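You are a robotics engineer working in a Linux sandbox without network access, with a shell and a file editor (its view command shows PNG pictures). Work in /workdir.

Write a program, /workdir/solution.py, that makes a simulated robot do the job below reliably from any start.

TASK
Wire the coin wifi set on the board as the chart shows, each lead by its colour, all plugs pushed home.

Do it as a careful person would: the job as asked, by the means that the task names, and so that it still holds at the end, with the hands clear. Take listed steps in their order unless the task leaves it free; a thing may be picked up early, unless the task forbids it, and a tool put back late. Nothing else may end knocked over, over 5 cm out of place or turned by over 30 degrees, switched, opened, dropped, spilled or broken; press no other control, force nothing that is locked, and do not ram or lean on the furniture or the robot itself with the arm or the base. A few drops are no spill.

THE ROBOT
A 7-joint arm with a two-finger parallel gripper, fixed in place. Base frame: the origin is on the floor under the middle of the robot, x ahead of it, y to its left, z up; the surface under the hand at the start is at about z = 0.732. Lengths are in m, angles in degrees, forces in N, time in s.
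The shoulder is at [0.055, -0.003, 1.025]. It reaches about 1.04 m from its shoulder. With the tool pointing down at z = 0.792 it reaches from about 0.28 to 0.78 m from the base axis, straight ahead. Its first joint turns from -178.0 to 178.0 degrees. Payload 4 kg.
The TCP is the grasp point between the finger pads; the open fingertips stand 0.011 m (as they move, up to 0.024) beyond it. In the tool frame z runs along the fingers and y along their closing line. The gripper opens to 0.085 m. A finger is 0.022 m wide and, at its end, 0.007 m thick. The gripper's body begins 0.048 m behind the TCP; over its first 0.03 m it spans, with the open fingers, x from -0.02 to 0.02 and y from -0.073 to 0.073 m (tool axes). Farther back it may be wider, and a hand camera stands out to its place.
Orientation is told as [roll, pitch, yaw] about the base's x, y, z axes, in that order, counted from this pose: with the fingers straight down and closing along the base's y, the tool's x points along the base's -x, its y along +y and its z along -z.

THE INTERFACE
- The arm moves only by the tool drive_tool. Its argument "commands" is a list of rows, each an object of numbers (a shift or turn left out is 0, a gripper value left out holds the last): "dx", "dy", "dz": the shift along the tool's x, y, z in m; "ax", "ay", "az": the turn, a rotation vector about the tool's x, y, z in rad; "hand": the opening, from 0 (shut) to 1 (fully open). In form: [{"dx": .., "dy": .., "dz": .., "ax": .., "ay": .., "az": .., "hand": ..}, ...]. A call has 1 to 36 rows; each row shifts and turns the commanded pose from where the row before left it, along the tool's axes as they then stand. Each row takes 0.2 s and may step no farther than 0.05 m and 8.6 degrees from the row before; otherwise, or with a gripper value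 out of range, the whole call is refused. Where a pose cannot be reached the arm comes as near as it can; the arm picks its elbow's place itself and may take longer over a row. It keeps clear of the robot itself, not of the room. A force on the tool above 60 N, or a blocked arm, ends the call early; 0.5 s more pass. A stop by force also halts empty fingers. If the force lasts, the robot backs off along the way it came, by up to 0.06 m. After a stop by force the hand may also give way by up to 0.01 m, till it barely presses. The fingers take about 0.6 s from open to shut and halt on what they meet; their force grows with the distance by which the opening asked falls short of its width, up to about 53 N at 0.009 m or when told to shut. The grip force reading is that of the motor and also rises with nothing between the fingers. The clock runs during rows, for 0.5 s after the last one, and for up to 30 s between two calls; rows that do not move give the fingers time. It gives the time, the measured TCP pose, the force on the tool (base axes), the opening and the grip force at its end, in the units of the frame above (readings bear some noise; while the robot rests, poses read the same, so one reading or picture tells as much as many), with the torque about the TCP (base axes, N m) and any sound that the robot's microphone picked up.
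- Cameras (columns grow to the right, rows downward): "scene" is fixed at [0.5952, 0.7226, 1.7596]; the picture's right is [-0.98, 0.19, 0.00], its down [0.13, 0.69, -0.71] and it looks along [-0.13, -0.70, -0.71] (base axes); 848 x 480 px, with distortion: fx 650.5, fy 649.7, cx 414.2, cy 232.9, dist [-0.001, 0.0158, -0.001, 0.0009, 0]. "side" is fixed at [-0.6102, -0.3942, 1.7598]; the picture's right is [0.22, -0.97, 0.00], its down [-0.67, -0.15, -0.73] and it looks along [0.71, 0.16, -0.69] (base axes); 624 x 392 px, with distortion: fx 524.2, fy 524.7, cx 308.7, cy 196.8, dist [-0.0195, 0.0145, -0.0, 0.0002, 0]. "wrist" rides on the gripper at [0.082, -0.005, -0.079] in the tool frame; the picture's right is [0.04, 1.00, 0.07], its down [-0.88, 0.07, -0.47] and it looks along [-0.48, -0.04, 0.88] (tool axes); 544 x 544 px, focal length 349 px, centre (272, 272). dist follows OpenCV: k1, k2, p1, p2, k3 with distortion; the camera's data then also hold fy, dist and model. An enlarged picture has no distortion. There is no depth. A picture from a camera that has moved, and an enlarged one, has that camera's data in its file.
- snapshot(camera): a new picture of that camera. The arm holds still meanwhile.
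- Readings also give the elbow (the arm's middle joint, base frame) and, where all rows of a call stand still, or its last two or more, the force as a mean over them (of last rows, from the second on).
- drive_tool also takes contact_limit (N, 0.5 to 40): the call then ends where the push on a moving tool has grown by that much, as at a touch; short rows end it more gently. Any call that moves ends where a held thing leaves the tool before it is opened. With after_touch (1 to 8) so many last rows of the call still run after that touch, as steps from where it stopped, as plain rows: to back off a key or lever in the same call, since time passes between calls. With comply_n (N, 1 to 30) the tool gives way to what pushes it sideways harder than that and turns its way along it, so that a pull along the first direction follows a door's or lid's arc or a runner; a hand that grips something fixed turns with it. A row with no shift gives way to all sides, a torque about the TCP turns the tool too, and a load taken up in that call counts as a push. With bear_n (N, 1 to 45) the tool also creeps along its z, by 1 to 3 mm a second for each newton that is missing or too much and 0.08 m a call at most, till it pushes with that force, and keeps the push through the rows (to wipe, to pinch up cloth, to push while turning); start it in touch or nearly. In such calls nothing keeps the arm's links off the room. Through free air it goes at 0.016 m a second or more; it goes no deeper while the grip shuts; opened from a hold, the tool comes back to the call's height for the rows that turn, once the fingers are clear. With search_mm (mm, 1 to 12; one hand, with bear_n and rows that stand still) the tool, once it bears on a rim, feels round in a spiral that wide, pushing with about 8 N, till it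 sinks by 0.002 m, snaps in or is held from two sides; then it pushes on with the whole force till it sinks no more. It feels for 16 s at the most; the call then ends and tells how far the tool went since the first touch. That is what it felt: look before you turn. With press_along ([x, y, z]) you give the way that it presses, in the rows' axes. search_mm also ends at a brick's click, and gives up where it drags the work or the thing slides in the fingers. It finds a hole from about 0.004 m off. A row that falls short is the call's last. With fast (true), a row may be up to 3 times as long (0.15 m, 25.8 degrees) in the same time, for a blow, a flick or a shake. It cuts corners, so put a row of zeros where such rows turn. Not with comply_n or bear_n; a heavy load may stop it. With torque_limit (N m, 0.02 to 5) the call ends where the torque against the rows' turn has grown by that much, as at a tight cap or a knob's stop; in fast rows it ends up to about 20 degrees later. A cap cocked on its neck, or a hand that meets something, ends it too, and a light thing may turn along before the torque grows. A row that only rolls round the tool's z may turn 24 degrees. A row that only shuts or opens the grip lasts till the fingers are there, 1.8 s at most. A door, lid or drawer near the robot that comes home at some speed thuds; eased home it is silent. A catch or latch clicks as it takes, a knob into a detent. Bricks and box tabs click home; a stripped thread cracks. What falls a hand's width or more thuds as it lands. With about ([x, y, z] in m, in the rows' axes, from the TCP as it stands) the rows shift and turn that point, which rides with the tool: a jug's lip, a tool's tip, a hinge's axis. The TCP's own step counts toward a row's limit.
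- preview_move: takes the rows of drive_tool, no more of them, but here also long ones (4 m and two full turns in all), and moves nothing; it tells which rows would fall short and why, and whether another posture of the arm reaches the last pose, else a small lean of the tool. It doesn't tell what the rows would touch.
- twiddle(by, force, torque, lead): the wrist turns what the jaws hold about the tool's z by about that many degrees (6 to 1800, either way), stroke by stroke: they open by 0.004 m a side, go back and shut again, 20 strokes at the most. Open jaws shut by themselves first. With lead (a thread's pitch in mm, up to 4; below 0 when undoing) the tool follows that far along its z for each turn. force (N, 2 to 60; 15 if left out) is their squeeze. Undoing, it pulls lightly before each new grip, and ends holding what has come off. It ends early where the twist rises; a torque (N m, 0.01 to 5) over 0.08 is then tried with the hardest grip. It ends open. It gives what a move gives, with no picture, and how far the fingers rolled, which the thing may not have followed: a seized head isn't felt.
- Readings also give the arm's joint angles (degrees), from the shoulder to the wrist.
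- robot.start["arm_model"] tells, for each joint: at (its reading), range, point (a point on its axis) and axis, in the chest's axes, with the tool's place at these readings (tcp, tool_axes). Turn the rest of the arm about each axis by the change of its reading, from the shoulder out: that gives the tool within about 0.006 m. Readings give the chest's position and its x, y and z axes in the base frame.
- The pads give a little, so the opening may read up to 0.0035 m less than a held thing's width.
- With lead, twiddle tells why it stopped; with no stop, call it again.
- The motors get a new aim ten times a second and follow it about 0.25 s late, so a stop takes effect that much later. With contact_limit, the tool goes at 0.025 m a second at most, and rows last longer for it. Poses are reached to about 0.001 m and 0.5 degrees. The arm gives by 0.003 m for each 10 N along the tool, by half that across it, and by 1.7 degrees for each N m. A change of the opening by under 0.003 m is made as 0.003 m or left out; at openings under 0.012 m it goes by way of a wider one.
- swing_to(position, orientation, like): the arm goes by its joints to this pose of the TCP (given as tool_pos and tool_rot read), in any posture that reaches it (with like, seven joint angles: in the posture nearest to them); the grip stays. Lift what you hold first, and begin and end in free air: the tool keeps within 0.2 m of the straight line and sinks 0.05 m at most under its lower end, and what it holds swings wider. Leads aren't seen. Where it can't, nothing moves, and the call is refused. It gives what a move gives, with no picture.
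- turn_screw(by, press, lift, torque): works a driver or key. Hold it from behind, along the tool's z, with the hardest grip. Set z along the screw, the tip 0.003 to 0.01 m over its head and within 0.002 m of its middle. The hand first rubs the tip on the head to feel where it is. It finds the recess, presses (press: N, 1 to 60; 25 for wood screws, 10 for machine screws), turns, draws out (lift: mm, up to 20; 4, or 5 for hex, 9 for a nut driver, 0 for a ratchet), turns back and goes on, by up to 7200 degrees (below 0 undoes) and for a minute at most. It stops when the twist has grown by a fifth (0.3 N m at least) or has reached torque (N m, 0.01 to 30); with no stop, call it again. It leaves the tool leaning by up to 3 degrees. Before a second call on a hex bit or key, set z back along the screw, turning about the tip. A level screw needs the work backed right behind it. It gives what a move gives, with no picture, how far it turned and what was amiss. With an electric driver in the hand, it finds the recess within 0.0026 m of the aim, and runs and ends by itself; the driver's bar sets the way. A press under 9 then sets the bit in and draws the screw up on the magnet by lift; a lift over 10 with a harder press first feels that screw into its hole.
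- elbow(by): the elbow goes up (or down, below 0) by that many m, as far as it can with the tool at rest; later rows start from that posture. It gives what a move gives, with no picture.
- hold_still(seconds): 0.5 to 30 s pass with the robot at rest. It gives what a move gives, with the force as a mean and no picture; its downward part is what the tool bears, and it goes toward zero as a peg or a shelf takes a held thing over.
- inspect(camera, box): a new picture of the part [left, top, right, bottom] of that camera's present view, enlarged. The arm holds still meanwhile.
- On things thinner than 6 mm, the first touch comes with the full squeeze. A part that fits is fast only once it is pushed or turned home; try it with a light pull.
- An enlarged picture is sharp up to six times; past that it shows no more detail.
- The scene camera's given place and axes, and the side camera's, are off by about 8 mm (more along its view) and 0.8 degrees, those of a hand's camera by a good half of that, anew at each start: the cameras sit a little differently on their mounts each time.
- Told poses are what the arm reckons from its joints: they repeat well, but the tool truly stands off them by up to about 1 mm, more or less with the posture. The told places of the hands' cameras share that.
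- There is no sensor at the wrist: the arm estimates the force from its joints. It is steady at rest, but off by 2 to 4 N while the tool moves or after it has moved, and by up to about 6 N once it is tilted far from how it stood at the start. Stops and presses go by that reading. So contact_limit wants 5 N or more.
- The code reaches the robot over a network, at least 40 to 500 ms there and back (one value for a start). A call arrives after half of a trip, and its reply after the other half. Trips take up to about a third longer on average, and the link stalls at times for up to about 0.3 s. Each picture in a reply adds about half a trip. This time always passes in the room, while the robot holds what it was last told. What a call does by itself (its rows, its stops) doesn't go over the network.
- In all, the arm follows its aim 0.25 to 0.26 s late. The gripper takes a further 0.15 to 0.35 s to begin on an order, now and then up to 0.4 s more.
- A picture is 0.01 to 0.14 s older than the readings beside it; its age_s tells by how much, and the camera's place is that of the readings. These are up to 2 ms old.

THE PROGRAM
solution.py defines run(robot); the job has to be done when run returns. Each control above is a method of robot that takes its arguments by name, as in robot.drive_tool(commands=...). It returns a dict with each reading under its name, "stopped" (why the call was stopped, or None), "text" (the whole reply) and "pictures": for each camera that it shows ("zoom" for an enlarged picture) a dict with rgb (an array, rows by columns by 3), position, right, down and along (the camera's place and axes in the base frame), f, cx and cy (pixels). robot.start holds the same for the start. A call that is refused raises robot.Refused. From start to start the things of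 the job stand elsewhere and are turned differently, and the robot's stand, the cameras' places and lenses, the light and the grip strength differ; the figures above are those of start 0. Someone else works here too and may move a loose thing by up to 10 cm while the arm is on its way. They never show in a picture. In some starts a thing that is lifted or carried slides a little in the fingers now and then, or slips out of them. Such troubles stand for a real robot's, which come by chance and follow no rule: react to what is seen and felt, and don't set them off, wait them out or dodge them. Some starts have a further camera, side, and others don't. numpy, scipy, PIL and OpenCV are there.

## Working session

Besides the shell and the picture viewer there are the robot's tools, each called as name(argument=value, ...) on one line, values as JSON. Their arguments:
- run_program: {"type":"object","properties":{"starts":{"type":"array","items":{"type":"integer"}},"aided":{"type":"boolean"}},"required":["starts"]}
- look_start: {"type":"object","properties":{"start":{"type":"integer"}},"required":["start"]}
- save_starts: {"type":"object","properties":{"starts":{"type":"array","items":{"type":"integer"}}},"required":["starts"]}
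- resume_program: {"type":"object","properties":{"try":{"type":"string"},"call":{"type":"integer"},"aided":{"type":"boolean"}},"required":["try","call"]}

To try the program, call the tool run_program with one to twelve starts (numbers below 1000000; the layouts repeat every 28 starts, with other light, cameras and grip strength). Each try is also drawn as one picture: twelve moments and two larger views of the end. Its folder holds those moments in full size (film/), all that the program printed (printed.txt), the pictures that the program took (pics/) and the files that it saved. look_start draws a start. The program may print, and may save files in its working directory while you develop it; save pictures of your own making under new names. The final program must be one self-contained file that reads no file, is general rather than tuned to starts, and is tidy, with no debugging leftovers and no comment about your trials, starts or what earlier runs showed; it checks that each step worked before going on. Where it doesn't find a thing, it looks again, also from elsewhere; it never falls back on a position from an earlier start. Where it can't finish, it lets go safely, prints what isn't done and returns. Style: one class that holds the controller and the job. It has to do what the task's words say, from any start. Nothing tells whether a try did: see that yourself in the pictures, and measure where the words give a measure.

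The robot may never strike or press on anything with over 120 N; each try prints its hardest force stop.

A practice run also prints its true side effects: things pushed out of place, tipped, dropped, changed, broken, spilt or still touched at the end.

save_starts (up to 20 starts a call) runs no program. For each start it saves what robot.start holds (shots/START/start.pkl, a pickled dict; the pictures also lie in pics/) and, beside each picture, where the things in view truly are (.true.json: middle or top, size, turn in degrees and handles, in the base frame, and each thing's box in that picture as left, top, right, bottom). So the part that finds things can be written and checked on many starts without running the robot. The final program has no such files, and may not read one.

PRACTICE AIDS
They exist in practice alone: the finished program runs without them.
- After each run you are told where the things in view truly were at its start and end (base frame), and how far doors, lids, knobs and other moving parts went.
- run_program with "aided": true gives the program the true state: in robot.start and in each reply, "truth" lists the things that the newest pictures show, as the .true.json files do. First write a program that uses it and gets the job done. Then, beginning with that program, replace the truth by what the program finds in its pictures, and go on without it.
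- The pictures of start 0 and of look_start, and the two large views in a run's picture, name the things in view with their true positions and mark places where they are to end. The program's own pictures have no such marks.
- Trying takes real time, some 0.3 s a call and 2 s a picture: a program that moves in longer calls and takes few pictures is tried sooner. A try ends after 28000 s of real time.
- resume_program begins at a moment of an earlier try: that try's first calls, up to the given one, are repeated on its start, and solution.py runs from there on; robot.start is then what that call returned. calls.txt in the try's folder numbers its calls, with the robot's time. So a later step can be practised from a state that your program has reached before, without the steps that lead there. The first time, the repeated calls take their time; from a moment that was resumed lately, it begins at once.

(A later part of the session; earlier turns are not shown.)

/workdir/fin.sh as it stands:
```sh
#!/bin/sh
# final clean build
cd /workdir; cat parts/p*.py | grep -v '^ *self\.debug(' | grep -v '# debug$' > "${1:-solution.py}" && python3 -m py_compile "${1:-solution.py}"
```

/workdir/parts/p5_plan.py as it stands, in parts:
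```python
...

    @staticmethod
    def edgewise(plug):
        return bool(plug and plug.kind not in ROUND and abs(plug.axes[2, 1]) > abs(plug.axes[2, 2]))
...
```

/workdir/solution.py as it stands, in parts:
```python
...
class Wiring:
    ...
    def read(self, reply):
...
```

```bash
cd /workdir && sed -n 1170,1516p /tmp/final.py
```

```text
        for lean, out in ((None, 0), (0, 0.13), (55, 0), (-25, 0.13), (60, -0.03)):
            if lean is not None:
                low = self.place(x, y - out / 4, max(z, 0.12))
                R = self.eased(low, turn(self.axes[:, 0], lean) @ self.upright(self.R), 0.015)[1]
                self.move(low, contact_limit=20)
                self.follow([(low, R), (low - out * self.axes[:, 1], R)], contact_limit=SNAG)
            if self.p[2] > self.origin[2] + 0.25 or self.move(np.r_[self.p[:2], self.origin[2] + 0.26], contact_limit=SNAG):
                return
        self.move(self.place(x, y, 0.26), self.upright(self.R), contact_limit=35)

    def descend(self, p, R, room):
        """Lowers the open fingers to a pose; close to the ground they feel for it."""
        feel = room < 0.003
        self.move(p + 0.006 * feel * unit(p - self.p), step=0.002, contact_limit=6)
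        if self.p[2] > p[2] + 0.0035:
            raise Setback("something lies under the fingers")
        self.move(np.r_[p[:2], max(self.p[2] + 0.0006, p[2] - 0.001)] if feel else p, R, step=0.003, contact_limit=10)

    def loosen(self):
        """Lifts what was just taken a little, firmly enough to free it if it is wedged."""
        self.move(self.p + 0.015 * Z, step=0.005, contact_limit=2 * TUG)

    def pick(self, option):
        """Takes the plug; gives the plan to go on with, and in it the plug's place in the tool's frame."""
        hold, plug = option.hold, option.plug
        self.tried.append((hold.p, hold.R))
        self.grip(hold.opening)
        if not self.travel(*self.above(hold.p + 0.05 * hold.back, hold.R, option.rolls[0])):
            raise Setback("the hand can't be turned to the plug")
        if not (self.move(hold.p + 0.05 * hold.back, hold.R) and self.align(hold.p + 0.025 * hold.back, hold.R)):
            raise Setback("the plug is out of reach")
        seen = self.last_look(plug)
        if seen.fit < np.clip(0.75 - plug.fit, 0.16, 0.3) or np.linalg.norm(seen.middle - plug.middle) > 0.004:
            raise Setback("the plug has moved")
        twist = heading(seen.axes[:, 1] @ plug.axes[:, 1:])
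        plug.axes, hold.settling = plug.axes @ turn(X, twist), hold.settling - twist
        shift = hold.R[:, 1] * ((seen.middle - plug.middle) @ hold.R[:, 1])
        if not self.align(hold.p + shift + 0.006 * hold.back, hold.R):
            raise Setback("something lies under the fingers")
        self.descend(hold.p + shift, hold.R, hold.room)
        middle = (plug.middle - self.p) @ hold.R * [1, 0, 1]
        self.grip(0.0)
        option = self.review(option)
        if not option:
            self.grip(hold.opening)
            raise Setback("the plug is not properly in the fingers")
        option.held = Record(colour=plug.colour, kind=plug.kind, middle=middle, axes=hold.R.T @ plug.axes @ turn(X, hold.settling))
        self.loosen()
        return option

    def review(self, option):
        """The plan that suits the way the plug has settled in the fingers, as their opening tells it."""
        hold, plug, line = option.hold, option.plug, option.hold.R[:, 1]
        ends = self.settlings(plug, line)
        angles = np.r_[ends, np.linspace(0, next(filter(None, ends), 0), 12)]
        misfits = np.array([abs(self.width + GIVE - self.girth(plug, turn(plug.axis, -angle) @ line)) for angle in angles])
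        best = 0 if misfits[0] < misfits.min() + 0.0005 else misfits.argmin()
        if misfits[best] > 0.0012:
            return None
        change, hold.settling, hold.gap = (angles[best] - hold.settling + 90) % 180 - 90, angles[best], self.width
        if abs(change) < 2:
            return option
        return self.choose([other for other in self.options(plug, option.socket, option.leads, [Record(**vars(hold))])
                            if other.rolls[0] == option.rolls[0]])

    def in_hand(self, held):
        """The held plug as the wrist camera now sees it, in the tool's frame."""
        plug = Record(colour=held.colour, kind=held.kind, middle=self.p + self.R @ held.middle, axes=self.R @ held.axes)
        view = self.picture(plug.middle, 0.07)
        view.width += 0.003
        plug = self.snap_outline([view], [self.tint(view, plug.colour)], plug, (4, 3, 2, 1.2, 0.8, 0.8),
                                 np.r_[1, 1, 1, 0.002 + 0.05 * abs(held.axes[1])])
        return Record(colour=held.colour, kind=held.kind, middle=(plug.middle - self.p) @ self.R * [1, 0, 1],
                      axes=self.R.T @ plug.axes) if plug.fit > 0.3 else held

    def wiggle(self, tip, kind):
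        """Works a sticking plug to and fro: a flat one about its axis, a round one also sideways."""
        point, ahead = self.p + self.R @ tip, unit(self.R[:, 2] * [1, 1, 0])
        angle, sway = (4, MM) if kind in ROUND else (9, 0)
        turned = [(side, turn(Z, side * angle) @ self.R) for side in (1, 1, -1, -1, 0, 0)]
        self.drive(self.rows([(point + side * sway * ahead - R @ tip, R) for side, R in turned]), contact_limit=15)

    def press(self, tip, kind, rim):
        """Pushes the plug down, the harder the farther it is past the rim; tells whether it snapped home, and its depth."""
        heard, start = len(self.sounds), self.p
        creep = (0.25 * unit((start - self.shoulder) * [1, 1, 0]) + 0.1 * unit(self.R[:, 2] * [1, 1, 0])) / FIRM
        self.move(start - 0.0015 * Z)
        rest, loads, depths = self.force, [0.0], [rim - (self.p + self.R @ tip)[2]]

        def shove(way, gain):
            """One step down, steered against the sideways give of the arm under so much more load."""
            steer = 0.6 * (start - self.p) + (self.force - rest) / STIFF - creep * gain
            self.move(self.p + steer * [1, 1, 0] - way * Z)
            loads.append(self.force[2] - rest[2])
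            depths.append(rim - (self.p + self.R @ tip)[2])

        shove(0.003, 0)
        sticking = [25, 38] if kind in ROUND else [17, 25, 33]
        full = PLUGS[kind][5] * self.scale + 2
        limits = (-0.25, 4.25, full, full + 0.6), (8, 44, 44, 16)
        while "snap" not in self.sounds[heard:] and loads[-1] < np.interp(depths[-1] / MM, *limits) and len(loads) < 24:
            if sticking and loads[-1] > sticking[0] and depths[-1] - depths[-2] < 0.5 * MM:
                self.wiggle(tip, kind)
                sticking.pop(0)
            shove(0.003, max(0, loads[-1] - loads[-2]))
        snapped = "snap" in self.sounds[heard:]
        if snapped:
            shove(0.002, 0.002 * FIRM)
        depth = depths[-1]
        while loads[-1] > 3 and len(loads) < 34:
            shove(-min(loads[-1], 9) / FIRM, -min(loads[-1], 9))
        return "snap" in self.sounds[heard:], depth

    def sweep(self, p, R):
        """Wipes over the socket from the front with the plug's tip, to push off a cable that lies on it."""
        return all(self.align(p + self.axes @ [0, y, z] * MM, R) for y, z in ((-16, 8), (-16, 0.8), (16, 0.8), (0, 6)))

    def insert(self, held, option):
        """Pushes the held plug home. On the rim it tries round the socket's middle; stuck deep, it takes a fresh grip."""
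        mouth = self.sockets[option.socket]
        tip = held.middle + (BODY / 2 + PLUGS[held.kind][5] * MM) * self.scale * held.axes[:, 0]
        R = spin(np.cross(option.R @ held.axes[:, 0], -Z)) @ option.R
        ahead, rim, regrips = unit(R[:, 2] * [1, 1, 0]), mouth[2], 0
        for along, across in PECKS:
            if not self.align(mouth + MM * ((along - 0.5) * ahead + across * np.cross(Z, ahead) + 3 * Z) - R @ tip, R):
                return False
            snapped, depth = self.press(tip, held.kind, rim)
            while not snapped and depth > 0.0065 and regrips < 2 and self.width > option.hold.gap - 0.002:
                regrips += 1
                self.grip(option.hold.gap + 0.004)
                self.align(mouth - min(depth, 0.008) * Z - R @ tip, R)
                self.grip(0.0)
                snapped, depth = self.press(tip, held.kind, rim)
            if snapped:
                return True
            self.move(self.p + max(0.002, mouth[2] + 0.005 - (self.p + self.R @ tip)[2]) * Z, step=0.005)
            if regrips or self.width <= option.hold.gap - 0.002:
                return False
            if rim - depth < mouth[2] + 0.0022:
                rim = max(rim, rim - depth)
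            elif not self.sweep(mouth - R @ tip, R):
                return False
        return False

    def carry(self, poses):
        """Follows the poses with a lead in the fingers; goes on lower if the lead pulls, and gives up if it keeps pulling."""
        for _ in range(2):
            if self.follow(poses, contact_limit=TUG):
                return True
            if "left the tool" in self.reply["stopped"]:
                break
            level = max(self.p[2] - 0.02, self.origin[2] + 0.14)
            poses = [(np.minimum(p, [np.inf, np.inf, level]), R) for p, R in poses[self.progress(poses):]]
        return False

    def progress(self, poses):
        return int(np.argmin([np.linalg.norm(p - self.p) + 0.05 * np.linalg.norm(R - self.R) for p, R in poses]))

    def put_back(self, option):
        """Carries the plug back along its way and lays it down."""
        if self.carry(option.route[self.progress(option.route)::-1]):
            self.move(option.hold.p + 0.004 * Z, step=0.005, contact_limit=6)
        self.grip(option.hold.opening + 0.004)

    def touch_down(self, p, R, roll, opening):
        """Brings the fingers straight down to a pose, or onto what lies there."""
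        self.grip(opening)
        if not (self.travel(*self.above(p, R, roll)) and self.align(p + 0.02 * Z, R)):
            raise Setback("the lead is out of reach")
        if not self.move(p - 0.003 * Z, step=0.003, contact_limit=6):
            self.move(self.p + 0.5 * MM * Z)

    def rake(self, plug):
        """Draws a plug that the fingers can't get round away from the board, with an edge of their shut tips."""
        out, rest = -self.axes[:, 1], self.hand_points(0.0)[1]
        tilted = self.axes @ turn(X, 35)
        p = plug.middle - 0.004 * out + tilted @ [0, 0.0056, 0.0235]
        stops = [self.stop(p, tilted * [way, -way, -1]) for way in (1, -1)]
        for stop in sorted((stop for stop in stops if self.strain(*stop, rest) < 6), key=lambda stop: abs(stop[2]))[:1]:
            self.touch_down(*stop, 0.0)
            for shift in (0.005 * out - 0.002 * Z, 0.04 * out, 0.03 * Z):
                self.move(self.p + shift, step=0.004, contact_limit=12)
            self.grip(0.025)

    def draw_out(self, colour, plug, socket, leads):
        """Takes a lead from above and lays its loose end on a free part of the table."""
        for pinch in self.pinches(colour, plug, leads)[:1]:
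            if not plug or pinch.part.span > 0.035:
                self.refresh(leads, self.close_views(pinch.part.middle, pinch.part.axis), pinch.part.middle)
        tip_over = self.edgewise(plug) and (self.anchor(colour) is None or len(self.tried) > 0)
        pinches = [pinch for pinch in self.pinches(colour, plug, leads) if not plug or pinch.cost < 6]
        for pinch, goal in itertools.product(pinches[:8], self.free_places(colour, socket, leads, plug)[:3]):
            way = self.shift_way(pinch, goal, plug is not None, tip_over)
            if not self.can_follow(pinch.p, pinch.R, pinch.roll, way):
                continue
            self.tried.append((pinch.p, pinch.R))
            self.shunned.append(goal.middle)
            self.touch_down(pinch.p, pinch.R, pinch.roll, pinch.opening)
            self.grip(0.0)
            self.loosen()
            self.carry(way)
            self.grip(pinch.opening + 0.004)
            self.move(self.p - 0.03 * self.R[:, 2], contact_limit=SNAG)
            return
        if plug:
            self.rake(plug)

    def loose_plugs(self, colour, kinds):
        """Surveys ever more of the table for the lead's loose plugs; yields them with the points of all leads."""
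        anchor = self.anchor(colour)
        areas = [(*self.extents.pop(colour), -0.14)] if colour in self.extents else []
        if anchor is None:
            areas += [(-0.33, 0.33, -0.14), (-0.33, 0.33, -0.03)]
        else:
            x, reach = self.local(anchor)[0], LENGTHS[colour] - 0.17
            areas += [(max(-0.33, x - reach), min(0.33, x + reach), y) for y in (-0.14, -0.02)]
        for low, high, y in areas:
            views, leads = self.survey(low, high, y)
            for other in CHART:
                if other not in self.extents and high - low > 0.6 and self.anchor(other) is None:
                    ends = self.spot_plugs(views, other, [SOCKETS[CHART[other][0]][2]], leads[other])[:2]
                    if len(ends) == 2:
                        self.extents[other] = sorted(self.local(plug.middle)[0] for plug in ends)
            plugs = self.spot_plugs(views, colour, kinds, leads[colour])[:3]
            yield plugs, {name: self.thin(points) for name, points in leads.items()}

    def sockets_for(self, plug):
        """The free sockets that a plug may go to, with the cost of leaving the order of work."""
        free = [socket for socket in CHART[plug.colour] if socket not in self.seated]
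        return {socket: 2.0 * k for k, socket in enumerate(free) if SOCKETS[socket][2] == plug.kind}

    def promise(self, guess, leads):
        """What it will probably cost to go on with a roughly placed plug."""
        cost = 10 * max(0, 0.85 - guess.score) + sum(np.linalg.norm(guess.middle - spot) < 0.01 for spot in self.shunned)
        if self.anchor(guess.colour) is None:
            socket, extra = next(iter(self.sockets_for(guess).items()))
            cost += extra + self.burden(guess, leads) + self.effort(self.laid_flat(guess), socket, leads)
        return cost

    def plan(self, colour, patience):
        """Finds a loose plug of the lead and a way to bring it to a socket; shifts the lead if there is none."""
        free = [socket for socket in CHART[colour] if socket not in self.seated]
        kinds, awkward, surveys = sorted({SOCKETS[socket][2] for socket in free}), [], []

        def known(plug):
            return any(np.linalg.norm(plug.middle - other.middle) < 0.02 for other in awkward)

        for guesses, leads in self.loose_plugs(colour, kinds):
            surveys.append(leads)
            for guess in sorted(guesses, key=lambda guess: self.promise(guess, leads)):
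                if len(awkward) == len(free) or known(guess):
                    continue
                self.shunned.append(guess.middle)
                plug, views = self.measure(guess, kinds)
                if not plug or known(plug):
                    continue
                self.refresh(leads, views, plug.middle)
                for socket, extra in self.sockets_for(plug).items():
                    options = self.options(plug, socket, leads)
                    option = self.choose([option for option in options if option.cost + extra < patience])
                    if option:
                        return option
                awkward.append(plug)
            if awkward:
                self.draw_out(colour, awkward[0], next(iter(self.sockets_for(awkward[0]))), leads)
                raise Setback("its plug did not lie so that it could be taken")
        self.draw_out(colour, None, free[0], max(surveys, key=lambda leads: len(leads[colour])))
        raise Setback("its loose plug was not to be seen")

    def connect(self, colour, patience):
        """Brings one more plug of this lead home."""
        option = self.pick(self.plan(colour, patience))
        arrived = self.carry(option.route)
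        if self.width < CABLE:
            self.grip(0.025)
            raise Setback("the plug slipped out of the fingers")
        if not (arrived and self.width > option.hold.gap - 0.004 and self.insert(self.in_hand(option.held), option)):
            self.put_back(option)
            raise Setback("the plug did not go in" if arrived else "the lead was caught on the way")
        self.seated.add(option.socket)
        self.tried, self.shunned = [], []
        self.grip(option.hold.gap + 0.009)
        self.move(self.p - 0.06 * self.R[:, 2], contact_limit=SNAG)
        tail = self.tail_places(colour, option.socket, option.swerve)[0]
        self.extents[colour] = (0.7 * tail.x + 0.3 * self.local(self.sockets[option.socket])[0],) * 2

    # ------------------------------------------------------------------ the job

    def check_sockets(self):
        """Looks at every plug that was pushed home, and strikes off those that no longer are."""
        views = {name: [] for name in DEVICES}
        for pair in zip(list(DEVICES)[::2], list(DEVICES)[1::2]):
            x, used = np.mean([DEVICES[name][0] for name in pair]) * MM, {socket.split()[0] for socket in self.seated} & set(pair)
            for side, back in ((-0.15, 0.06), (0, 0.2), (0.15, 0.06)) if used else ():
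                self.look(self.place(x, -0.01, 0.055), self.place(x + side, -back, 0.36))
                for name in used:
                    views[name].append(self.picture(self.place(DEVICES[name][0] * MM, -0.01, 0.06), 0.14))
        for colour, sockets in CHART.items():
            for socket in self.seated & set(sockets):
                if not (self.stands_in(views[socket.split()[0]], colour, socket)
                        or self.stands_in(self.close_views(self.sockets[socket] + 0.015 * Z, self.axes[:, 1]), colour, socket)):
                    print(f"The {colour} plug has come out of {socket}.")
                    self.seated.remove(socket)
                    self.extents.pop(colour, None)
        self.sounds = ""

    def missing(self):
        return [(colour, socket) for colour, sockets in CHART.items() for socket in sockets if socket not in self.seated]

    def attempt(self, step, *arguments):
        """Runs a step; tells whether it went through, and prints why not."""
        try:
            step(*arguments)
        except (Setback, ValueError, IndexError, cv2.error, self.robot.Refused) as reason:
            print(f"Setback: {reason}.")
            return False
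        return True

    def next_lead(self, setbacks, in_a_row):
        """The first unfinished lead of the chart; one that keeps failing waits till others have had their turn."""
        waiting = [colour for colour, _ in self.missing() if setbacks[colour] < 25]
        rounds = {colour: max(in_a_row[other] // 7 for other in waiting if other in (colour, *AFTER.get(colour, ())))
                  for colour in waiting}
        return min(rounds, key=rounds.get, default=None)

    def wire(self):
        """Goes through the chart, and looks the plugs over at the end and whenever one was heard to come out."""
        setbacks, in_a_row = dict.fromkeys(CHART, 0), dict.fromkeys(CHART, 0)
        while colour := self.next_lead(setbacks, in_a_row):
            done = self.attempt(self.connect, colour, min(3 + 0.6 * in_a_row[colour], 7))
            in_a_row[colour] = 0 if done else in_a_row[colour] + 1
            setbacks[colour] += not done
            self.attempt(self.rise)
            if "pop" in self.sounds or not self.missing():
                count = len(self.seated)
                any(self.attempt(self.check_sockets) for _ in range(2))
                setbacks[colour] += 3 * (len(self.seated) < count)

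    def work(self):
        if any(self.attempt(self.find_board) for _ in range(2)):
            self.wire()
        for colour, socket in self.missing():
            print(f"Not done: the {colour} lead is not in {socket}.")


def run(robot):
    Wiring(robot).work()
```

```bash
cd /workdir && ./fin.sh && python3 - <<'E'
import ast,re
s=open('solution.py').read()
t=ast.parse(s)
names=[n.name for n in ast.walk(t) if isinstance(n,(ast.FunctionDef,ast.ClassDef))]
for n in names:
    if len(re.findall(r'\b'+n+r'\b',s))<2: print('unused def',n)
for n in t.body:
    if isinstance(n,ast.Assign):
        for x in ast.walk(n.targets[0]):
            if isinstance(x,ast.Name) and len(re.findall(r'\b'+x.id+r'\b',s))<2: print('unused const',x.id)
for f in ast.walk(t):
    if isinstance(f,ast.FunctionDef):
        st={x.id for x in ast.walk(f) if isinstance(x,ast.Name) and isinstance(x.ctx,ast.Store)}|{a.arg for a in f.args.args}
        ld={x.id for x in ast.walk(f) if isinstance(x,ast.Name) and isinstance(x.ctx,ast.Load)}
        u=st-ld-{'_'}
        if u: print(f.name,u)
attrs=set(re.findall(r'self\.(\w+)',s))
for a in attrs:
    if len(re.findall(r'\b'+a+r'\b',s))<2: print('attr once',a)
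print(max(len(l) for l in s.splitlines()))
E
grep -n -i "debug\|open(\|trial\|start [0-9]" solution.py; ls; ls runs 2>/dev/null | tail -20
```

```text
unused def run
unused def __init__
settlings {'self'}
swerves {'self'}
burden {'self'}
145
__pycache__
b.sh
dev
fin.sh
lg
old
parts
pics
runs
shots
sm
solution.py
start0
020_start81
020_start82
020_start83
020_start88
021_start101
021_start104
021_start84
021_start85
021_start86
021_start89
021_start94
021_start96
021_start99
022_start115
022_start116
022_start118
022_start119
022_start120
022_start127
022_start131
```

```bash
cd /workdir && ./sm 022; cat sm; cat lg
```

```text
115: WH2 WH RE2 RE OR or:under@426 or:under@472 or:under@515 OR GR stop@700 gr:noin@716 GR PU PU2 YE YE2 BL bl:awk@1170 BL check 1271 t1844 END 14 wall 2022 cpu 130
116: WH WH RE RE OR OR GR gr:awk@545 GR2 PU PU YE YE BL bl:awk@985 BL check 1089 t1935 END 14 wall 2046 cpu 98
118: WH WH RE re:awk@289 RE or:awk@424 OR OR GR gr:awk@671 GR PU PU YE YE BL tug@1097 bl:slip@1100 BL check 1207 t1835 END 14 wall 1993 cpu 117
119: WH WH RE RE OR OR GR GR PU PU YE YE BL bl:awk@904 BL check 1010 t1481 END 14 wall 1716 cpu 110
120: wh:grip@110 WH WH RE RE or:awk@422 OR OR GR GR PU pu:awk@797 pu:under@834 pu:under@873 PU YE YE BL bl:awk@1181 BL check 1284 t2399 END 14 wall 2298 cpu 129
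127: wh:awk@124 wh:awk@200 WH WH RE RE OR OR GR GR PU PU YE ye:awk@1013 YE BL BL check 1253 t1971 END 14 wall 2189 cpu 132
131: WH stop@203 WH2 RE RE OR OR GR GR2 PU PU YE YE BL bl:awk@984 BL check 1096 t1669 END 14 wall 1878 cpu 106
#!/usr/bin/env python3
import sys,glob,re
AB={'did not lie':'awk','not to be seen':'unseen','has moved':'moved','not properly':'grip','under the fingers':'under','slipped':'slip','did not go in':'noin','caught on':'caught','out of reach':'reach',"can't be turned":'turn','stopped on':'stop'}
for r in sorted(glob.glob('/workdir/runs/'+sys.argv[1]+'_*')):
    o=[];k=0
    for l in open(r+'/log.txt'):
        w=l.split()
        if len(w)<3: continue
        if w[2]=='press': k+=1
        if w[2]=='SEATED': o.append(w[3][:2].upper()+(str(k) if k>1 else '')); k=0
        elif w[2]=='SETBACK': o.append(f"{w[3][:2]}:{next((v for a,v in AB.items() if a in l),l[-30:].strip())}@{w[0]}"); k=0
        elif w[2] in('TUG','HOOKED','STOP','REFUSED','DEBUG'): o.append(f'{w[2].lower()}@{w[0]}')
        elif w[2]=='heard' and 'pop' in l: o.append(f'POP@{w[0]}')
        elif w[2]=='CHECK': o.append('check'+re.search(r'lost (set\(\)|{.*?})',l).group(1).replace('set()',''))
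        elif w[2]=='END': o.append(' '.join(w[:8]))
    print(r.split('_')[-1][5:]+':',' '.join(o))
#!/bin/bash
# lg run from to
awk -v a=$2 -v b=$3 '$1+0>=a && $1+0<=b' /workdir/runs/$1/log.txt | grep -v "STOP drive_tool stopped in row [0-9]*: it sank" | sed -E 's/ t[0-9]+//; s/ +/ /g; s/\[ /[/g; s/\. / /g; s/stopped in row//; s/; the commanded pose is now the measured one//; s/ \(the readings are from after the stop\)//; s/ \(1 is at the shoulder\)//' | cut -c1-${4:-190}
```

```bash
cd /workdir && python3 - <<'E'
import re
p='parts/p5_plan.py'
s=open(p).read()
for n in ('settlings','swerves','burden'):
    assert f'    def {n}(self, ' in s
    s=s.replace(f'    def {n}(self, ',f'    @staticmethod\n    def {n}(')
open(p,'w').write(s)
E
./fin.sh && mkdir -p old/v7c && cp solution.py old/v7c/
```

```text
(no output)
```

run_program(starts=[132,133,134,135,136,137,138,139,140,141,142,143])

```text
start 132: the program ran to its end; ended at 1839 s after 1239 calls; force stops 0; side effects: none; picture: runs/023_start132/film.png
truly, at the start (base frame, m): blue lead middle [0.533, -0.358, 0.736]; blue plug middle [0.693, -0.204, 0.731], turned -47.0 degrees; blue plug middle [0.437, -0.54, 0.769], turned 175.0 degrees; red lead middle [0.553, -0.318, 0.728]; red plug middle [0.616, -0.203, 0.73], turned -30.0 degrees; red plug middle [0.493, -0.435, 0.73], turned 151.0 degrees; yellow lead middle [0.32, -0.528, 0.728]; yellow plug middle [0.434, -0.392, 0.731], turned -47.0 degrees; yellow plug middle [0.202, -0.66, 0.731], turned 129.0 degrees; orange lead middle [0.549, -0.271, 0.728]; orange plug middle [0.638, -0.118, 0.73], turned -37.0 degrees; orange plug middle [0.404, -0.361, 0.73], turned 86.0 degrees; white lead middle [0.312, -0.515, 0.729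]; white plug middle [0.438, -0.479, 0.73], turned -76.0 degrees; white plug middle [0.192, -0.559, 0.729], turned 114.0 degrees; green lead middle [0.456, -0.156, 0.725]
truly, at the end (base frame, m): blue lead middle [0.663, -0.419, 0.84]; blue plug middle [0.527, -0.47, 0.773], turned 43.0 degrees; blue plug middle [0.732, -0.289, 0.774], turned 44.0 degrees; red lead middle [0.685, -0.371, 0.837]; red plug middle [0.688, -0.331, 0.777], turned 41.0 degrees; red plug middle [0.639, -0.383, 0.785], turned -55.0 degrees; yellow lead middle [0.344, -0.67, 0.851]; yellow plug middle [0.25, -0.727, 0.778], turned 45.0 degrees; yellow plug middle [0.393, -0.595, 0.773], turned 43.0 degrees; orange lead middle [0.543, -0.537, 0.826]; orange plug middle [0.581, -0.436, 0.785], turned 165.0 degrees; orange plug middle [0.44, -0.615, 0.774], turned 148.0 degrees; white lead middle [0.601, -0.469, 0.835]; white plug middle [0.61, -0.409, 0.786], turned 43.0 degrees; white plug middle [0.549, -0.512, 0.776], turned 42.0 degrees; green lead middle [0.484, -0.545, 0.822]
Setback: its plug did not lie so that it could be taken.
Setback: its plug did not lie so that it could be taken.
Setback: its plug did not lie so that it could be taken.
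Setback: its plug did not lie so that it could be taken.
Setback: its plug did not lie so that it could be taken.

start 133: the program ran to its end; ended at 1764 s after 1187 calls; force stops 0; side effects: none; picture: runs/023_start133/film.png
truly, at the start (base frame, m): blue lead middle [0.465, -0.262, 0.731]; blue plug middle [0.608, -0.087, 0.733], turned -42.0 degrees; blue plug middle [0.332, -0.445, 0.733], turned 142.0 degrees; red lead middle [0.501, -0.134, 0.73]; red plug middle [0.574, -0.031, 0.732], turned -25.0 degrees; red plug middle [0.397, -0.21, 0.732], turned 122.0 degrees; yellow lead middle [0.348, -0.391, 0.732]; yellow plug middle [0.492, -0.297, 0.734], turned -59.0 degrees; yellow plug middle [0.239, -0.522, 0.733], turned 154.0 degrees; orange lead middle [0.538, -0.153, 0.73]; orange plug middle [0.689, -0.047, 0.732], turned -55.0 degrees; orange plug middle [0.386, -0.259, 0.732], turned 125.0 degrees; white lead middle [0.192, -0.466, 0.729]; white plug middle [0.269, -0.365, 0.731], turned -52.0 degrees; white plug middle [0.167, -0.586, 0.731], turned -179.0 degrees; green lead middle [0.527, 0.016, 0.73]
truly, at the end (base frame, m): blue lead middle [0.706, -0.22, 0.844]; blue plug middle [0.577, -0.285, 0.774], turned 49.0 degrees; blue plug middle [0.765, -0.085, 0.776], turned 50.0 degrees; red lead middle [0.724, -0.181, 0.836]; red plug middle [0.681, -0.187, 0.787], turned -3.0 degrees; yellow lead middle [0.423, -0.506, 0.842]; yellow plug middle [0.327, -0.567, 0.779], turned 49.0 degrees; yellow plug middle [0.456, -0.422, 0.774], turned 49.0 degrees; orange lead middle [0.602, -0.351, 0.84]; orange plug middle [0.505, -0.437, 0.776], turned 99.0 degrees; orange plug middle [0.629, -0.245, 0.787], turned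 37.0 degrees; white lead middle [0.652, -0.28, 0.836]; white plug middle [0.655, -0.216, 0.787], turned 49.0 degrees; white plug middle [0.604, -0.323, 0.777], turned 48.0 degrees; green lead middle [0.545, -0.359, 0.821]; green plug middle [0.552, -0.314, 0.774], turned 49.0 degrees
Setback: the plug did not go in.
Setback: the plug did not go in.
Setback: its plug did not lie so that it could be taken.

start 134: the program ran to its end; ended at 1668 s after 979 calls; force stops 0; side effects: none; picture: runs/023_start134/film.png
truly, at the start (base frame, m): blue lead middle [0.522, 0.001, 0.742]; blue plug middle [0.516, 0.228, 0.748], turned 0.0 degrees; blue plug middle [0.53, -0.225, 0.745], turned -178.0 degrees; red lead middle [0.495, 0.201, 0.742]; red plug middle [0.549, 0.301, 0.745], turned -63.0 degrees; red plug middle [0.489, 0.085, 0.744], turned 175.0 degrees; yellow lead middle [0.499, -0.194, 0.742]; yellow plug middle [0.471, -0.019, 0.745], turned 9.0 degrees; yellow plug middle [0.528, -0.369, 0.745], turned -171.0 degrees; orange lead middle [0.439, 0.158, 0.741]; orange plug middle [0.468, 0.338, 0.744], turned -7.0 degrees; orange plug middle [0.434, -0.024, 0.744], turned -173.0 degrees; white lead middle [0.465, -0.291, 0.741]; white plug middle [0.444, -0.166, 0.743], turned 26.0 degrees; white plug middle [0.442, -0.412, 0.743], turned 138.0 degrees; green lead middle [0.358, 0.151, 0.742]
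truly, at the end (base frame, m): blue lead middle [0.677, 0.151, 0.846]; blue plug middle [0.614, 0.018, 0.787], turned 90.0 degrees; blue plug middle [0.627, 0.291, 0.789], turned 88.0 degrees; red lead middle [0.652, 0.215, 0.834]; red plug middle [0.629, 0.16, 0.8], turned -179.0 degrees; red plug middle [0.626, 0.229, 0.791], turned 97.0 degrees; yellow lead middle [0.635, -0.255, 0.865]; yellow plug middle [0.611, -0.167, 0.787], turned 89.0 degrees; yellow plug middle [0.607, -0.361, 0.793], turned 90.0 degrees; orange lead middle [0.671, -0.022, 0.848]; orange plug middle [0.659, -0.146, 0.789], turned -111.0 degrees; orange plug middle [0.628, 0.079, 0.8], turned 108.0 degrees; white lead middle [0.673, 0.074, 0.842]; white plug middle [0.629, 0.12, 0.801], turned 90.0 degrees; white plug middle [0.661, 0.005, 0.79], turned 88.0 degrees; green lead middle [0.635, -0.057, 0.841]
Setback: its plug did not lie so that it could be taken.

start 135: the program ran to its end; ended at 1755 s after 1086 calls; force stops 0; side effects: none; picture: runs/023_start135/film.png
truly, at the start (base frame, m): blue lead middle [0.387, -0.332, 0.737]; blue plug middle [0.553, -0.181, 0.741], turned -54.0 degrees; blue plug middle [0.252, -0.509, 0.741], turned 129.0 degrees; red lead middle [0.47, -0.095, 0.741]; red plug middle [0.583, -0.059, 0.74], turned -96.0 degrees; red plug middle [0.427, -0.197, 0.74], turned 177.0 degrees; yellow lead middle [0.321, -0.353, 0.739]; yellow plug middle [0.398, -0.233, 0.741], turned 5.0 degrees; yellow plug middle [0.186, -0.428, 0.741], turned 161.0 degrees; orange lead middle [0.453, -0.111, 0.737]; orange plug middle [0.57, 0.029, 0.74], turned -56.0 degrees; orange plug middle [0.327, -0.246, 0.74], turned 133.0 degrees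; white lead middle [0.247, -0.475, 0.738]; white plug middle [0.254, -0.353, 0.74], turned 15.0 degrees; white plug middle [0.19, -0.589, 0.739], turned 146.0 degrees; green lead middle [0.442, -0.086, 0.738]
truly, at the end (base frame, m): blue lead middle [0.641, -0.218, 0.868]; blue plug middle [0.7, -0.104, 0.785], turned 47.0 degrees; blue plug middle [0.513, -0.303, 0.783], turned 48.0 degrees; red lead middle [0.67, -0.187, 0.837]; red plug middle [0.616, -0.205, 0.796], turned 95.0 degrees; red plug middle [0.659, -0.151, 0.786], turned 38.0 degrees; yellow lead middle [0.338, -0.523, 0.865]; yellow plug middle [0.262, -0.586, 0.789], turned 49.0 degrees; yellow plug middle [0.391, -0.442, 0.783], turned 48.0 degrees; orange lead middle [0.525, -0.378, 0.86]; orange plug middle [0.564, -0.266, 0.796], turned 27.0 degrees; orange plug middle [0.44, -0.457, 0.785], turned 70.0 degrees; white lead middle [0.583, -0.3, 0.85]; white plug middle [0.59, -0.235, 0.796], turned 49.0 degrees; white plug middle [0.54, -0.343, 0.786], turned 49.0 degrees; green lead middle [0.476, -0.375, 0.83]
Setback: its plug did not lie so that it could be taken.
Setback: its plug did not lie so that it could be taken.

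start 136: the program ran to its end; ended at 2496 s after 1339 calls; force stops 0; side effects: none; picture: runs/023_start136/film.png
truly, at the start (base frame, m): blue lead middle [0.281, -0.5, 0.738]; blue plug middle [0.459, -0.361, 0.741], turned -52.0 degrees; blue plug middle [0.102, -0.64, 0.741], turned 128.0 degrees; red lead middle [0.496, -0.25, 0.741]; red plug middle [0.592, -0.18, 0.741], turned -35.0 degrees; red plug middle [0.38, -0.285, 0.74], turned 129.0 degrees; yellow lead middle [0.225, -0.465, 0.738]; yellow plug middle [0.371, -0.366, 0.741], turned -52.0 degrees; yellow plug middle [0.108, -0.588, 0.741], turned 150.0 degrees; orange lead middle [0.428, -0.298, 0.738]; orange plug middle [0.594, -0.214, 0.74], turned -63.0 degrees; orange plug middle [0.263, -0.381, 0.74], turned 117.0 degrees; white lead middle [0.09, -0.541, 0.738]; white plug middle [0.136, -0.424, 0.74], turned 1.0 degrees; white plug middle [0.037, -0.657, 0.739], turned 146.0 degrees; green lead middle [0.403, -0.257, 0.738]
truly, at the end (base frame, m): blue lead middle [0.588, -0.409, 0.847]; blue plug middle [0.661, -0.29, 0.785], turned 39.0 degrees; blue plug middle [0.439, -0.449, 0.783], turned 39.0 degrees; red lead middle [0.609, -0.376, 0.839]; red plug middle [0.612, -0.327, 0.787], turned 43.0 degrees; red plug middle [0.559, -0.373, 0.796], turned 44.0 degrees; yellow lead middle [0.249, -0.635, 0.844]; yellow plug middle [0.293, -0.561, 0.783], turned 39.0 degrees; yellow plug middle [0.138, -0.678, 0.789], turned 39.0 degrees; orange lead middle [0.446, -0.53, 0.847]; orange plug middle [0.496, -0.422, 0.796], turned 41.0 degrees; orange plug middle [0.338, -0.585, 0.785], turned 65.0 degrees; white lead middle [0.513, -0.463, 0.842]; white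 plug middle [0.528, -0.397, 0.797], turned 39.0 degrees; white plug middle [0.458, -0.493, 0.786], turned 38.0 degrees; green lead middle [0.391, -0.514, 0.832]
Setback: the plug did not go in.
Setback: its plug did not lie so that it could be taken.
Setback: its plug did not lie so that it could be taken.

start 137: the program ran to its end; ended at 3541 s after 2283 calls; force stops 0; side effects: none; picture: runs/023_start137/film.png
truly, at the start (base frame, m): blue lead middle [0.339, -0.49, 0.741]; blue plug middle [0.518, -0.353, 0.744], turned -62.0 degrees; blue plug middle [0.152, -0.61, 0.744], turned 101.0 degrees; red lead middle [0.487, -0.272, 0.741]; red plug middle [0.604, -0.235, 0.743], turned -93.0 degrees; red plug middle [0.414, -0.365, 0.743], turned 148.0 degrees; yellow lead middle [0.25, -0.602, 0.741]; yellow plug middle [0.379, -0.487, 0.744], turned -47.0 degrees; yellow plug middle [0.103, -0.664, 0.744], turned 74.0 degrees; orange lead middle [0.456, -0.259, 0.741]; orange plug middle [0.591, -0.133, 0.743], turned -47.0 degrees; orange plug middle [0.32, -0.385, 0.743], turned 133.0 degrees; white lead middle [0.146, -0.525, 0.741]; white plug middle [0.226, -0.432, 0.742], turned -77.0 degrees; white plug middle [0.085, -0.639, 0.742], turned 152.0 degrees; green lead middle [0.447, -0.225, 0.741]
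truly, at the end (base frame, m): blue lead middle [0.619, -0.391, 0.833]; blue plug middle [0.694, -0.295, 0.787], turned 42.0 degrees; blue plug middle [0.485, -0.472, 0.786], turned 43.0 degrees; red lead middle [0.65, -0.387, 0.826]; red plug middle [0.649, -0.336, 0.79], turned -4.0 degrees; red plug middle [0.599, -0.386, 0.798], turned 24.0 degrees; yellow lead middle [0.291, -0.676, 0.864]; yellow plug middle [0.349, -0.595, 0.786], turned 42.0 degrees; yellow plug middle [0.204, -0.724, 0.792], turned 41.0 degrees; orange lead middle [0.484, -0.548, 0.816]; orange plug middle [0.541, -0.439, 0.798], turned -150.0 degrees; orange plug middle [0.395, -0.615, 0.787], turned -15.0 degrees; white lead middle [0.563, -0.474, 0.845]; white plug middle [0.57, -0.412, 0.799], turned 42.0 degrees; white plug middle [0.507, -0.515, 0.79], turned 42.0 degrees; green lead middle [0.444, -0.543, 0.826]
Setback: the plug has moved.
Setback: the plug has moved.
Setback: the plug has moved.
Setback: the plug did not go in.
Setback: the plug has moved.
Setback: the plug did not go in.
Setback: its plug did not lie so that it could be taken.
Setback: its plug did not lie so that it could be taken.
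Setback: the plug did not go in.
Setback: its plug did not lie so that it could be taken.
Setback: the plug is not properly in the fingers.
Setback: the plug did not go in.
Setback: its plug did not lie so that it could be taken.
Setback: the plug did not go in.
Setback: its plug did not lie so that it could be taken.
Setback: its plug did not lie so that it could be taken.
Setback: its plug did not lie so that it could be taken.
Setback: the plug did not go in.

start 138: the program ran to its end; ended at 1472 s after 1030 calls; force stops 0; side effects: none; picture: runs/023_start138/film.png
truly, at the start (base frame, m): blue lead middle [0.483, -0.386, 0.733]; blue plug middle [0.644, -0.225, 0.737], turned -44.0 degrees; blue plug middle [0.312, -0.535, 0.737], turned 125.0 degrees; red lead middle [0.526, -0.289, 0.736]; red plug middle [0.609, -0.198, 0.736], turned -29.0 degrees; red plug middle [0.412, -0.321, 0.736], turned 74.0 degrees; yellow lead middle [0.326, -0.543, 0.736]; yellow plug middle [0.463, -0.442, 0.737], turned -60.0 degrees; yellow plug middle [0.214, -0.668, 0.737], turned 123.0 degrees; orange lead middle [0.454, -0.266, 0.733]; orange plug middle [0.552, -0.162, 0.736], turned -28.0 degrees; orange plug middle [0.342, -0.37, 0.736], turned 163.0 degrees; white lead middle [0.18, -0.58, 0.733]; white plug middle [0.277, -0.505, 0.735], turned -24.0 degrees; white plug middle [0.083, -0.66, 0.735], turned 135.0 degrees; green lead middle [0.48, -0.337, 0.735]
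truly, at the end (base frame, m): blue lead middle [0.633, -0.386, 0.821]; blue plug middle [0.707, -0.289, 0.781], turned 46.0 degrees; blue plug middle [0.511, -0.479, 0.779], turned 46.0 degrees; red lead middle [0.675, -0.367, 0.828]; red plug middle [0.619, -0.387, 0.793], turned 105.0 degrees; red plug middle [0.664, -0.335, 0.783], turned 73.0 degrees; yellow lead middle [0.337, -0.687, 0.857]; yellow plug middle [0.247, -0.751, 0.785], turned 45.0 degrees; yellow plug middle [0.382, -0.613, 0.779], turned 47.0 degrees; orange lead middle [0.523, -0.54, 0.835]; orange plug middle [0.562, -0.445, 0.793], turned 55.0 degrees; orange plug middle [0.431, -0.631, 0.781], turned 112.0 degrees; white lead middle [0.576, -0.478, 0.851]; white plug middle [0.591, -0.416, 0.793], turned 46.0 degrees; white plug middle [0.537, -0.521, 0.783], turned 44.0 degrees; green lead middle [0.466, -0.562, 0.838]
Setback: something lies under the fingers.
Setback: its plug did not lie so that it could be taken.

start 139: the program ran to its end; ended at 1799 s after 1194 calls; force stops 0; side effects: none; picture: runs/023_start139/film.png
truly, at the start (base frame, m): blue lead middle [0.528, -0.101, 0.74]; blue plug middle [0.547, 0.123, 0.742], turned -6.0 degrees; blue plug middle [0.501, -0.325, 0.742], turned 175.0 degrees; red lead middle [0.528, 0.157, 0.74]; red plug middle [0.585, 0.252, 0.742], turned -37.0 degrees; red plug middle [0.475, 0.052, 0.742], turned 149.0 degrees; yellow lead middle [0.46, -0.225, 0.74]; yellow plug middle [0.483, -0.05, 0.742], turned -8.0 degrees; yellow plug middle [0.437, -0.401, 0.743], turned 172.0 degrees; orange lead middle [0.47, 0.077, 0.739]; orange plug middle [0.49, 0.245, 0.742], turned 20.0 degrees; orange plug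 middle [0.421, -0.1, 0.742], turned 161.0 degrees; white lead middle [0.391, -0.337, 0.74]; white plug middle [0.364, -0.21, 0.741], turned 11.0 degrees; white plug middle [0.44, -0.449, 0.741], turned -148.0 degrees; green lead middle [0.42, 0.138, 0.739]
truly, at the end (base frame, m): blue lead middle [0.69, 0.082, 0.84]; blue plug middle [0.61, -0.035, 0.784], turned 83.0 degrees; blue plug middle [0.659, 0.234, 0.786], turned 83.0 degrees; red lead middle [0.672, 0.151, 0.844]; red plug middle [0.65, 0.174, 0.787], turned 61.0 degrees; red plug middle [0.643, 0.103, 0.797], turned 102.0 degrees; yellow lead middle [0.587, -0.305, 0.865]; yellow plug middle [0.584, -0.217, 0.784], turned 83.0 degrees; yellow plug middle [0.554, -0.409, 0.79], turned 83.0 degrees; orange lead middle [0.664, -0.085, 0.851]; orange plug middle [0.632, 0.025, 0.797], turned 88.0 degrees; orange plug middle [0.632, -0.203, 0.786], turned 62.0 degrees; white lead middle [0.676, 0.012, 0.818]; white plug middle [0.638, 0.064, 0.797], turned 84.0 degrees; white plug middle [0.655, -0.053, 0.788], turned 83.0 degrees; green lead middle [0.612, -0.12, 0.851]
Setback: the plug did not go in.
Setback: its plug did not lie so that it could be taken.
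Setback: its plug did not lie so that it could be taken.

start 140: the simulator could not run this start; take another

start 141: the program ran to its end; ended at 1694 s after 1086 calls; force stops 0; side effects: none; picture: runs/023_start141/film.png
truly, at the start (base frame, m): blue lead middle [0.422, -0.29, 0.732]; blue plug middle [0.458, -0.097, 0.735], turned 22.0 degrees; blue plug middle [0.298, -0.47, 0.734], turned 151.0 degrees; red lead middle [0.491, -0.125, 0.733]; red plug middle [0.542, -0.007, 0.733], turned -35.0 degrees; red plug middle [0.482, -0.252, 0.737], turned -174.0 degrees; yellow lead middle [0.268, -0.561, 0.731]; yellow plug middle [0.361, -0.412, 0.734], turned -17.0 degrees; yellow plug middle [0.201, -0.721, 0.734], turned 167.0 degrees; orange lead middle [0.449, -0.159, 0.731]; orange plug middle [0.579, -0.027, 0.733], turned -43.0 degrees; orange plug middle [0.316, -0.287, 0.733], turned 137.0 degrees; white lead middle [0.19, -0.548, 0.731]; white plug middle [0.279, -0.456, 0.732], turned -57.0 degrees; white plug middle [0.155, -0.665, 0.732], turned -177.0 degrees; green lead middle [0.417, -0.159, 0.733]
truly, at the end (base frame, m): blue lead middle [0.623, -0.257, 0.843]; blue plug middle [0.501, -0.339, 0.776], turned 58.0 degrees; blue plug middle [0.659, -0.116, 0.777], turned 57.0 degrees; red lead middle [0.629, -0.207, 0.847]; red plug middle [0.625, -0.167, 0.779], turned 39.0 degrees; red plug middle [0.59, -0.228, 0.789], turned 61.0 degrees; yellow lead middle [0.377, -0.58, 0.846]; yellow plug middle [0.292, -0.654, 0.781], turned 56.0 degrees; yellow plug middle [0.4, -0.493, 0.776], turned 56.0 degrees; orange lead middle [0.533, -0.396, 0.838]; orange plug middle [0.451, -0.501, 0.777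], turned 120.0 degrees; orange plug middle [0.546, -0.294, 0.789], turned 90.0 degrees; white lead middle [0.576, -0.326, 0.836]; white plug middle [0.568, -0.261, 0.789], turned 57.0 degrees; white plug middle [0.534, -0.374, 0.779], turned 57.0 degrees; green lead middle [0.478, -0.415, 0.823]
Setback: something lies under the fingers.
Setback: something lies under the fingers.
Setback: its plug did not lie so that it could be taken.

start 142: the program ran to its end; ended at 18786 s after 15101 calls; force stops 0; side effects: none; picture: runs/023_start142/film.png
truly, at the start (base frame, m): blue lead middle [0.555, -0.255, 0.731]; blue plug middle [0.668, -0.062, 0.735], turned -27.0 degrees; blue plug middle [0.423, -0.438, 0.735], turned 144.0 degrees; red lead middle [0.638, -0.207, 0.732]; red plug middle [0.676, -0.091, 0.734], turned -16.0 degrees; red plug middle [0.564, -0.312, 0.734], turned 138.0 degrees; yellow lead middle [0.41, -0.455, 0.733]; yellow plug middle [0.538, -0.341, 0.735], turned -70.0 degrees; yellow plug middle [0.331, -0.609, 0.735], turned 159.0 degrees; orange lead middle [0.526, -0.172, 0.731]; orange plug middle [0.633, -0.022, 0.734], turned -37.0 degrees; orange plug middle [0.405, -0.312, 0.734], turned 144.0 degrees; white lead middle [0.293, -0.529, 0.731]; white plug middle [0.331, -0.403, 0.733], turned -17.0 degrees; white plug middle [0.251, -0.647, 0.733], turned 138.0 degrees; green lead middle [0.57, -0.11, 0.735]
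truly, at the end (base frame, m): blue lead middle [0.627, -0.231, 0.766]; blue plug middle [0.632, -0.333, 0.784], turned -128.0 degrees; blue plug middle [0.496, -0.268, 0.741], turned -160.0 degrees; red lead middle [0.533, -0.172, 0.734]; red plug middle [0.558, -0.169, 0.734], turned -2.0 degrees; red plug middle [0.605, -0.12, 0.734], turned -92.0 degrees; yellow lead middle [0.458, -0.577, 0.776]; yellow plug middle [0.521, -0.492, 0.779], turned 20.0 degrees; yellow plug middle [0.323, -0.527, 0.736], turned 44.0 degrees; orange lead middle [0.532, -0.269, 0.743]; orange plug middle [0.488, -0.324, 0.735], turned 2.0 degrees; orange plug middle [0.534, -0.182, 0.736], turned 130.0 degrees; white lead middle [0.599, -0.159, 0.743]; white plug middle [0.518, -0.177, 0.739], turned -35.0 degrees; white plug middle [0.637, -0.084, 0.74], turned -123.0 degrees; green lead middle [0.645, -0.248, 0.77]
ed.
Setback: the plug did not go in.
Setback: the plug has moved.
Setback: the plug has moved.
Setback: the plug has moved.
Setback: the plug has moved.
Setback: the plug has moved.
Setback: the plug has moved.
Setback: the plug has moved.
Setback: the plug has moved.
Setback: the plug has moved.
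Setback: the plug has moved.
Setback: the plug has moved.
Setback: the plug has moved.
Setback: the plug has moved.
Setback: the plug has moved.
Setback: its plug did not lie so that it could be taken.
Setback: the lead was caught on the way.
Setback: the plug did not go in.
Setback: the plug has moved.
Setback: the plug did not go in.
Setback: the plug did not go in.
Setback: the plug did not go in.
Setback: the plug is not properly in the fingers.
Setback: the plug has moved.
Setback: the plug is not properly in the fingers.
Setback: the plug did not go in.
Setback: the plug has moved.
Setback: its plug did not lie so that it could be taken.
Setback: the plug has moved.
Setback: the plug has moved.
Setback: the plug has moved.
Setback: the plug has moved.
Setback: the plug has moved.
Setback: the lead was caught on the way.
Setback: the plug has moved.
Setback: the plug has moved.
Setback: the plug has moved.
Setback: the plug has moved.
Setback: the plug has moved.
Setback: the plug has moved.
Setback: the plug has moved.
Setback: the plug has moved.
Setback: the plug has moved.
Setback: the plug has moved.
Setback: the plug has moved.
Setback: the plug did not go in.
Setback: its plug did not lie so that it could be taken.
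Setback: the plug did not go in.
Setback: the plug did not go in.
Setback: the plug has moved.
Setback: the plug has moved.
Setback: the plug did not go in.
Setback: the plug has moved.
Setback: the plug has moved.
Setback: the plug has moved.
Setback: the plug has moved.
Not done: the white lead is not in supply 5V.
Not done: the white lead is not in controller 5V.
Not done: the red lead is not in router 12V.
Not done: the red lead is not in supply 12VA.
Not done: the orange lead is not in supply 12VB.
Not done: the orange lead is not in injector 12V.
Not done: the green lead is not in controller LAN.
Not done: the green lead is not in injector DATA.
Not done: the purple lead is not in controller COIN.
Not done: the purple lead is not in coin PULSE.
Not done: the yellow lead is not in injector OUT.
Not done: the yellow lead is not in aerial LAN.
Not done: the blue lead is not in controller WAN.
Not done: the blue lead is not in router LAN.

start 143: the program ran to its end; ended at 1766 s after 1100 calls; force stops 0; side effects: none; picture: runs/023_start143/film.png
truly, at the start (base frame, m): blue lead middle [0.333, -0.45, 0.733]; blue plug middle [0.445, -0.258, 0.735], turned -39.0 degrees; blue plug middle [0.167, -0.582, 0.736], turned 93.0 degrees; red lead middle [0.444, -0.36, 0.732]; red plug middle [0.54, -0.272, 0.735], turned -42.0 degrees; red plug middle [0.365, -0.463, 0.735], turned 150.0 degrees; yellow lead middle [0.286, -0.519, 0.734]; yellow plug middle [0.321, -0.365, 0.735], turned 6.0 degrees; yellow plug middle [0.169, -0.635, 0.736], turned 110.0 degrees; orange lead middle [0.411, -0.219, 0.734]; orange plug middle [0.551, -0.099, 0.736], turned -66.0 degrees; orange plug middle [0.283, -0.351, 0.735], turned 120.0 degrees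; white lead middle [0.134, -0.531, 0.732]; white plug middle [0.215, -0.435, 0.734], turned -49.0 degrees; white plug middle [0.09, -0.647, 0.733], turned 144.0 degrees; green lead middle [0.452, -0.168, 0.733]
truly, at the end (base frame, m): blue lead middle [0.606, -0.404, 0.847]; blue plug middle [0.469, -0.451, 0.779], turned 44.0 degrees; blue plug middle [0.678, -0.275, 0.781], turned 42.0 degrees; red lead middle [0.631, -0.359, 0.846]; red plug middle [0.631, -0.318, 0.782], turned 32.0 degrees; red plug middle [0.583, -0.366, 0.792], turned 57.0 degrees; yellow lead middle [0.285, -0.65, 0.854]; yellow plug middle [0.33, -0.575, 0.779], turned 42.0 degrees; yellow plug middle [0.185, -0.703, 0.785], turned 43.0 degrees; orange lead middle [0.484, -0.52, 0.844]; orange plug middle [0.379, -0.597, 0.78], turned 134.0 degrees; orange plug middle [0.522, -0.422, 0.792], turned 40.0 degrees; white lead middle [0.546, -0.458, 0.839]; white plug middle [0.553, -0.394, 0.793], turned 44.0 degrees; white plug middle [0.492, -0.495, 0.782], turned 43.0 degrees; green lead middle [0.424, -0.52, 0.83]
Setback: its plug did not lie so that it could be taken.
```

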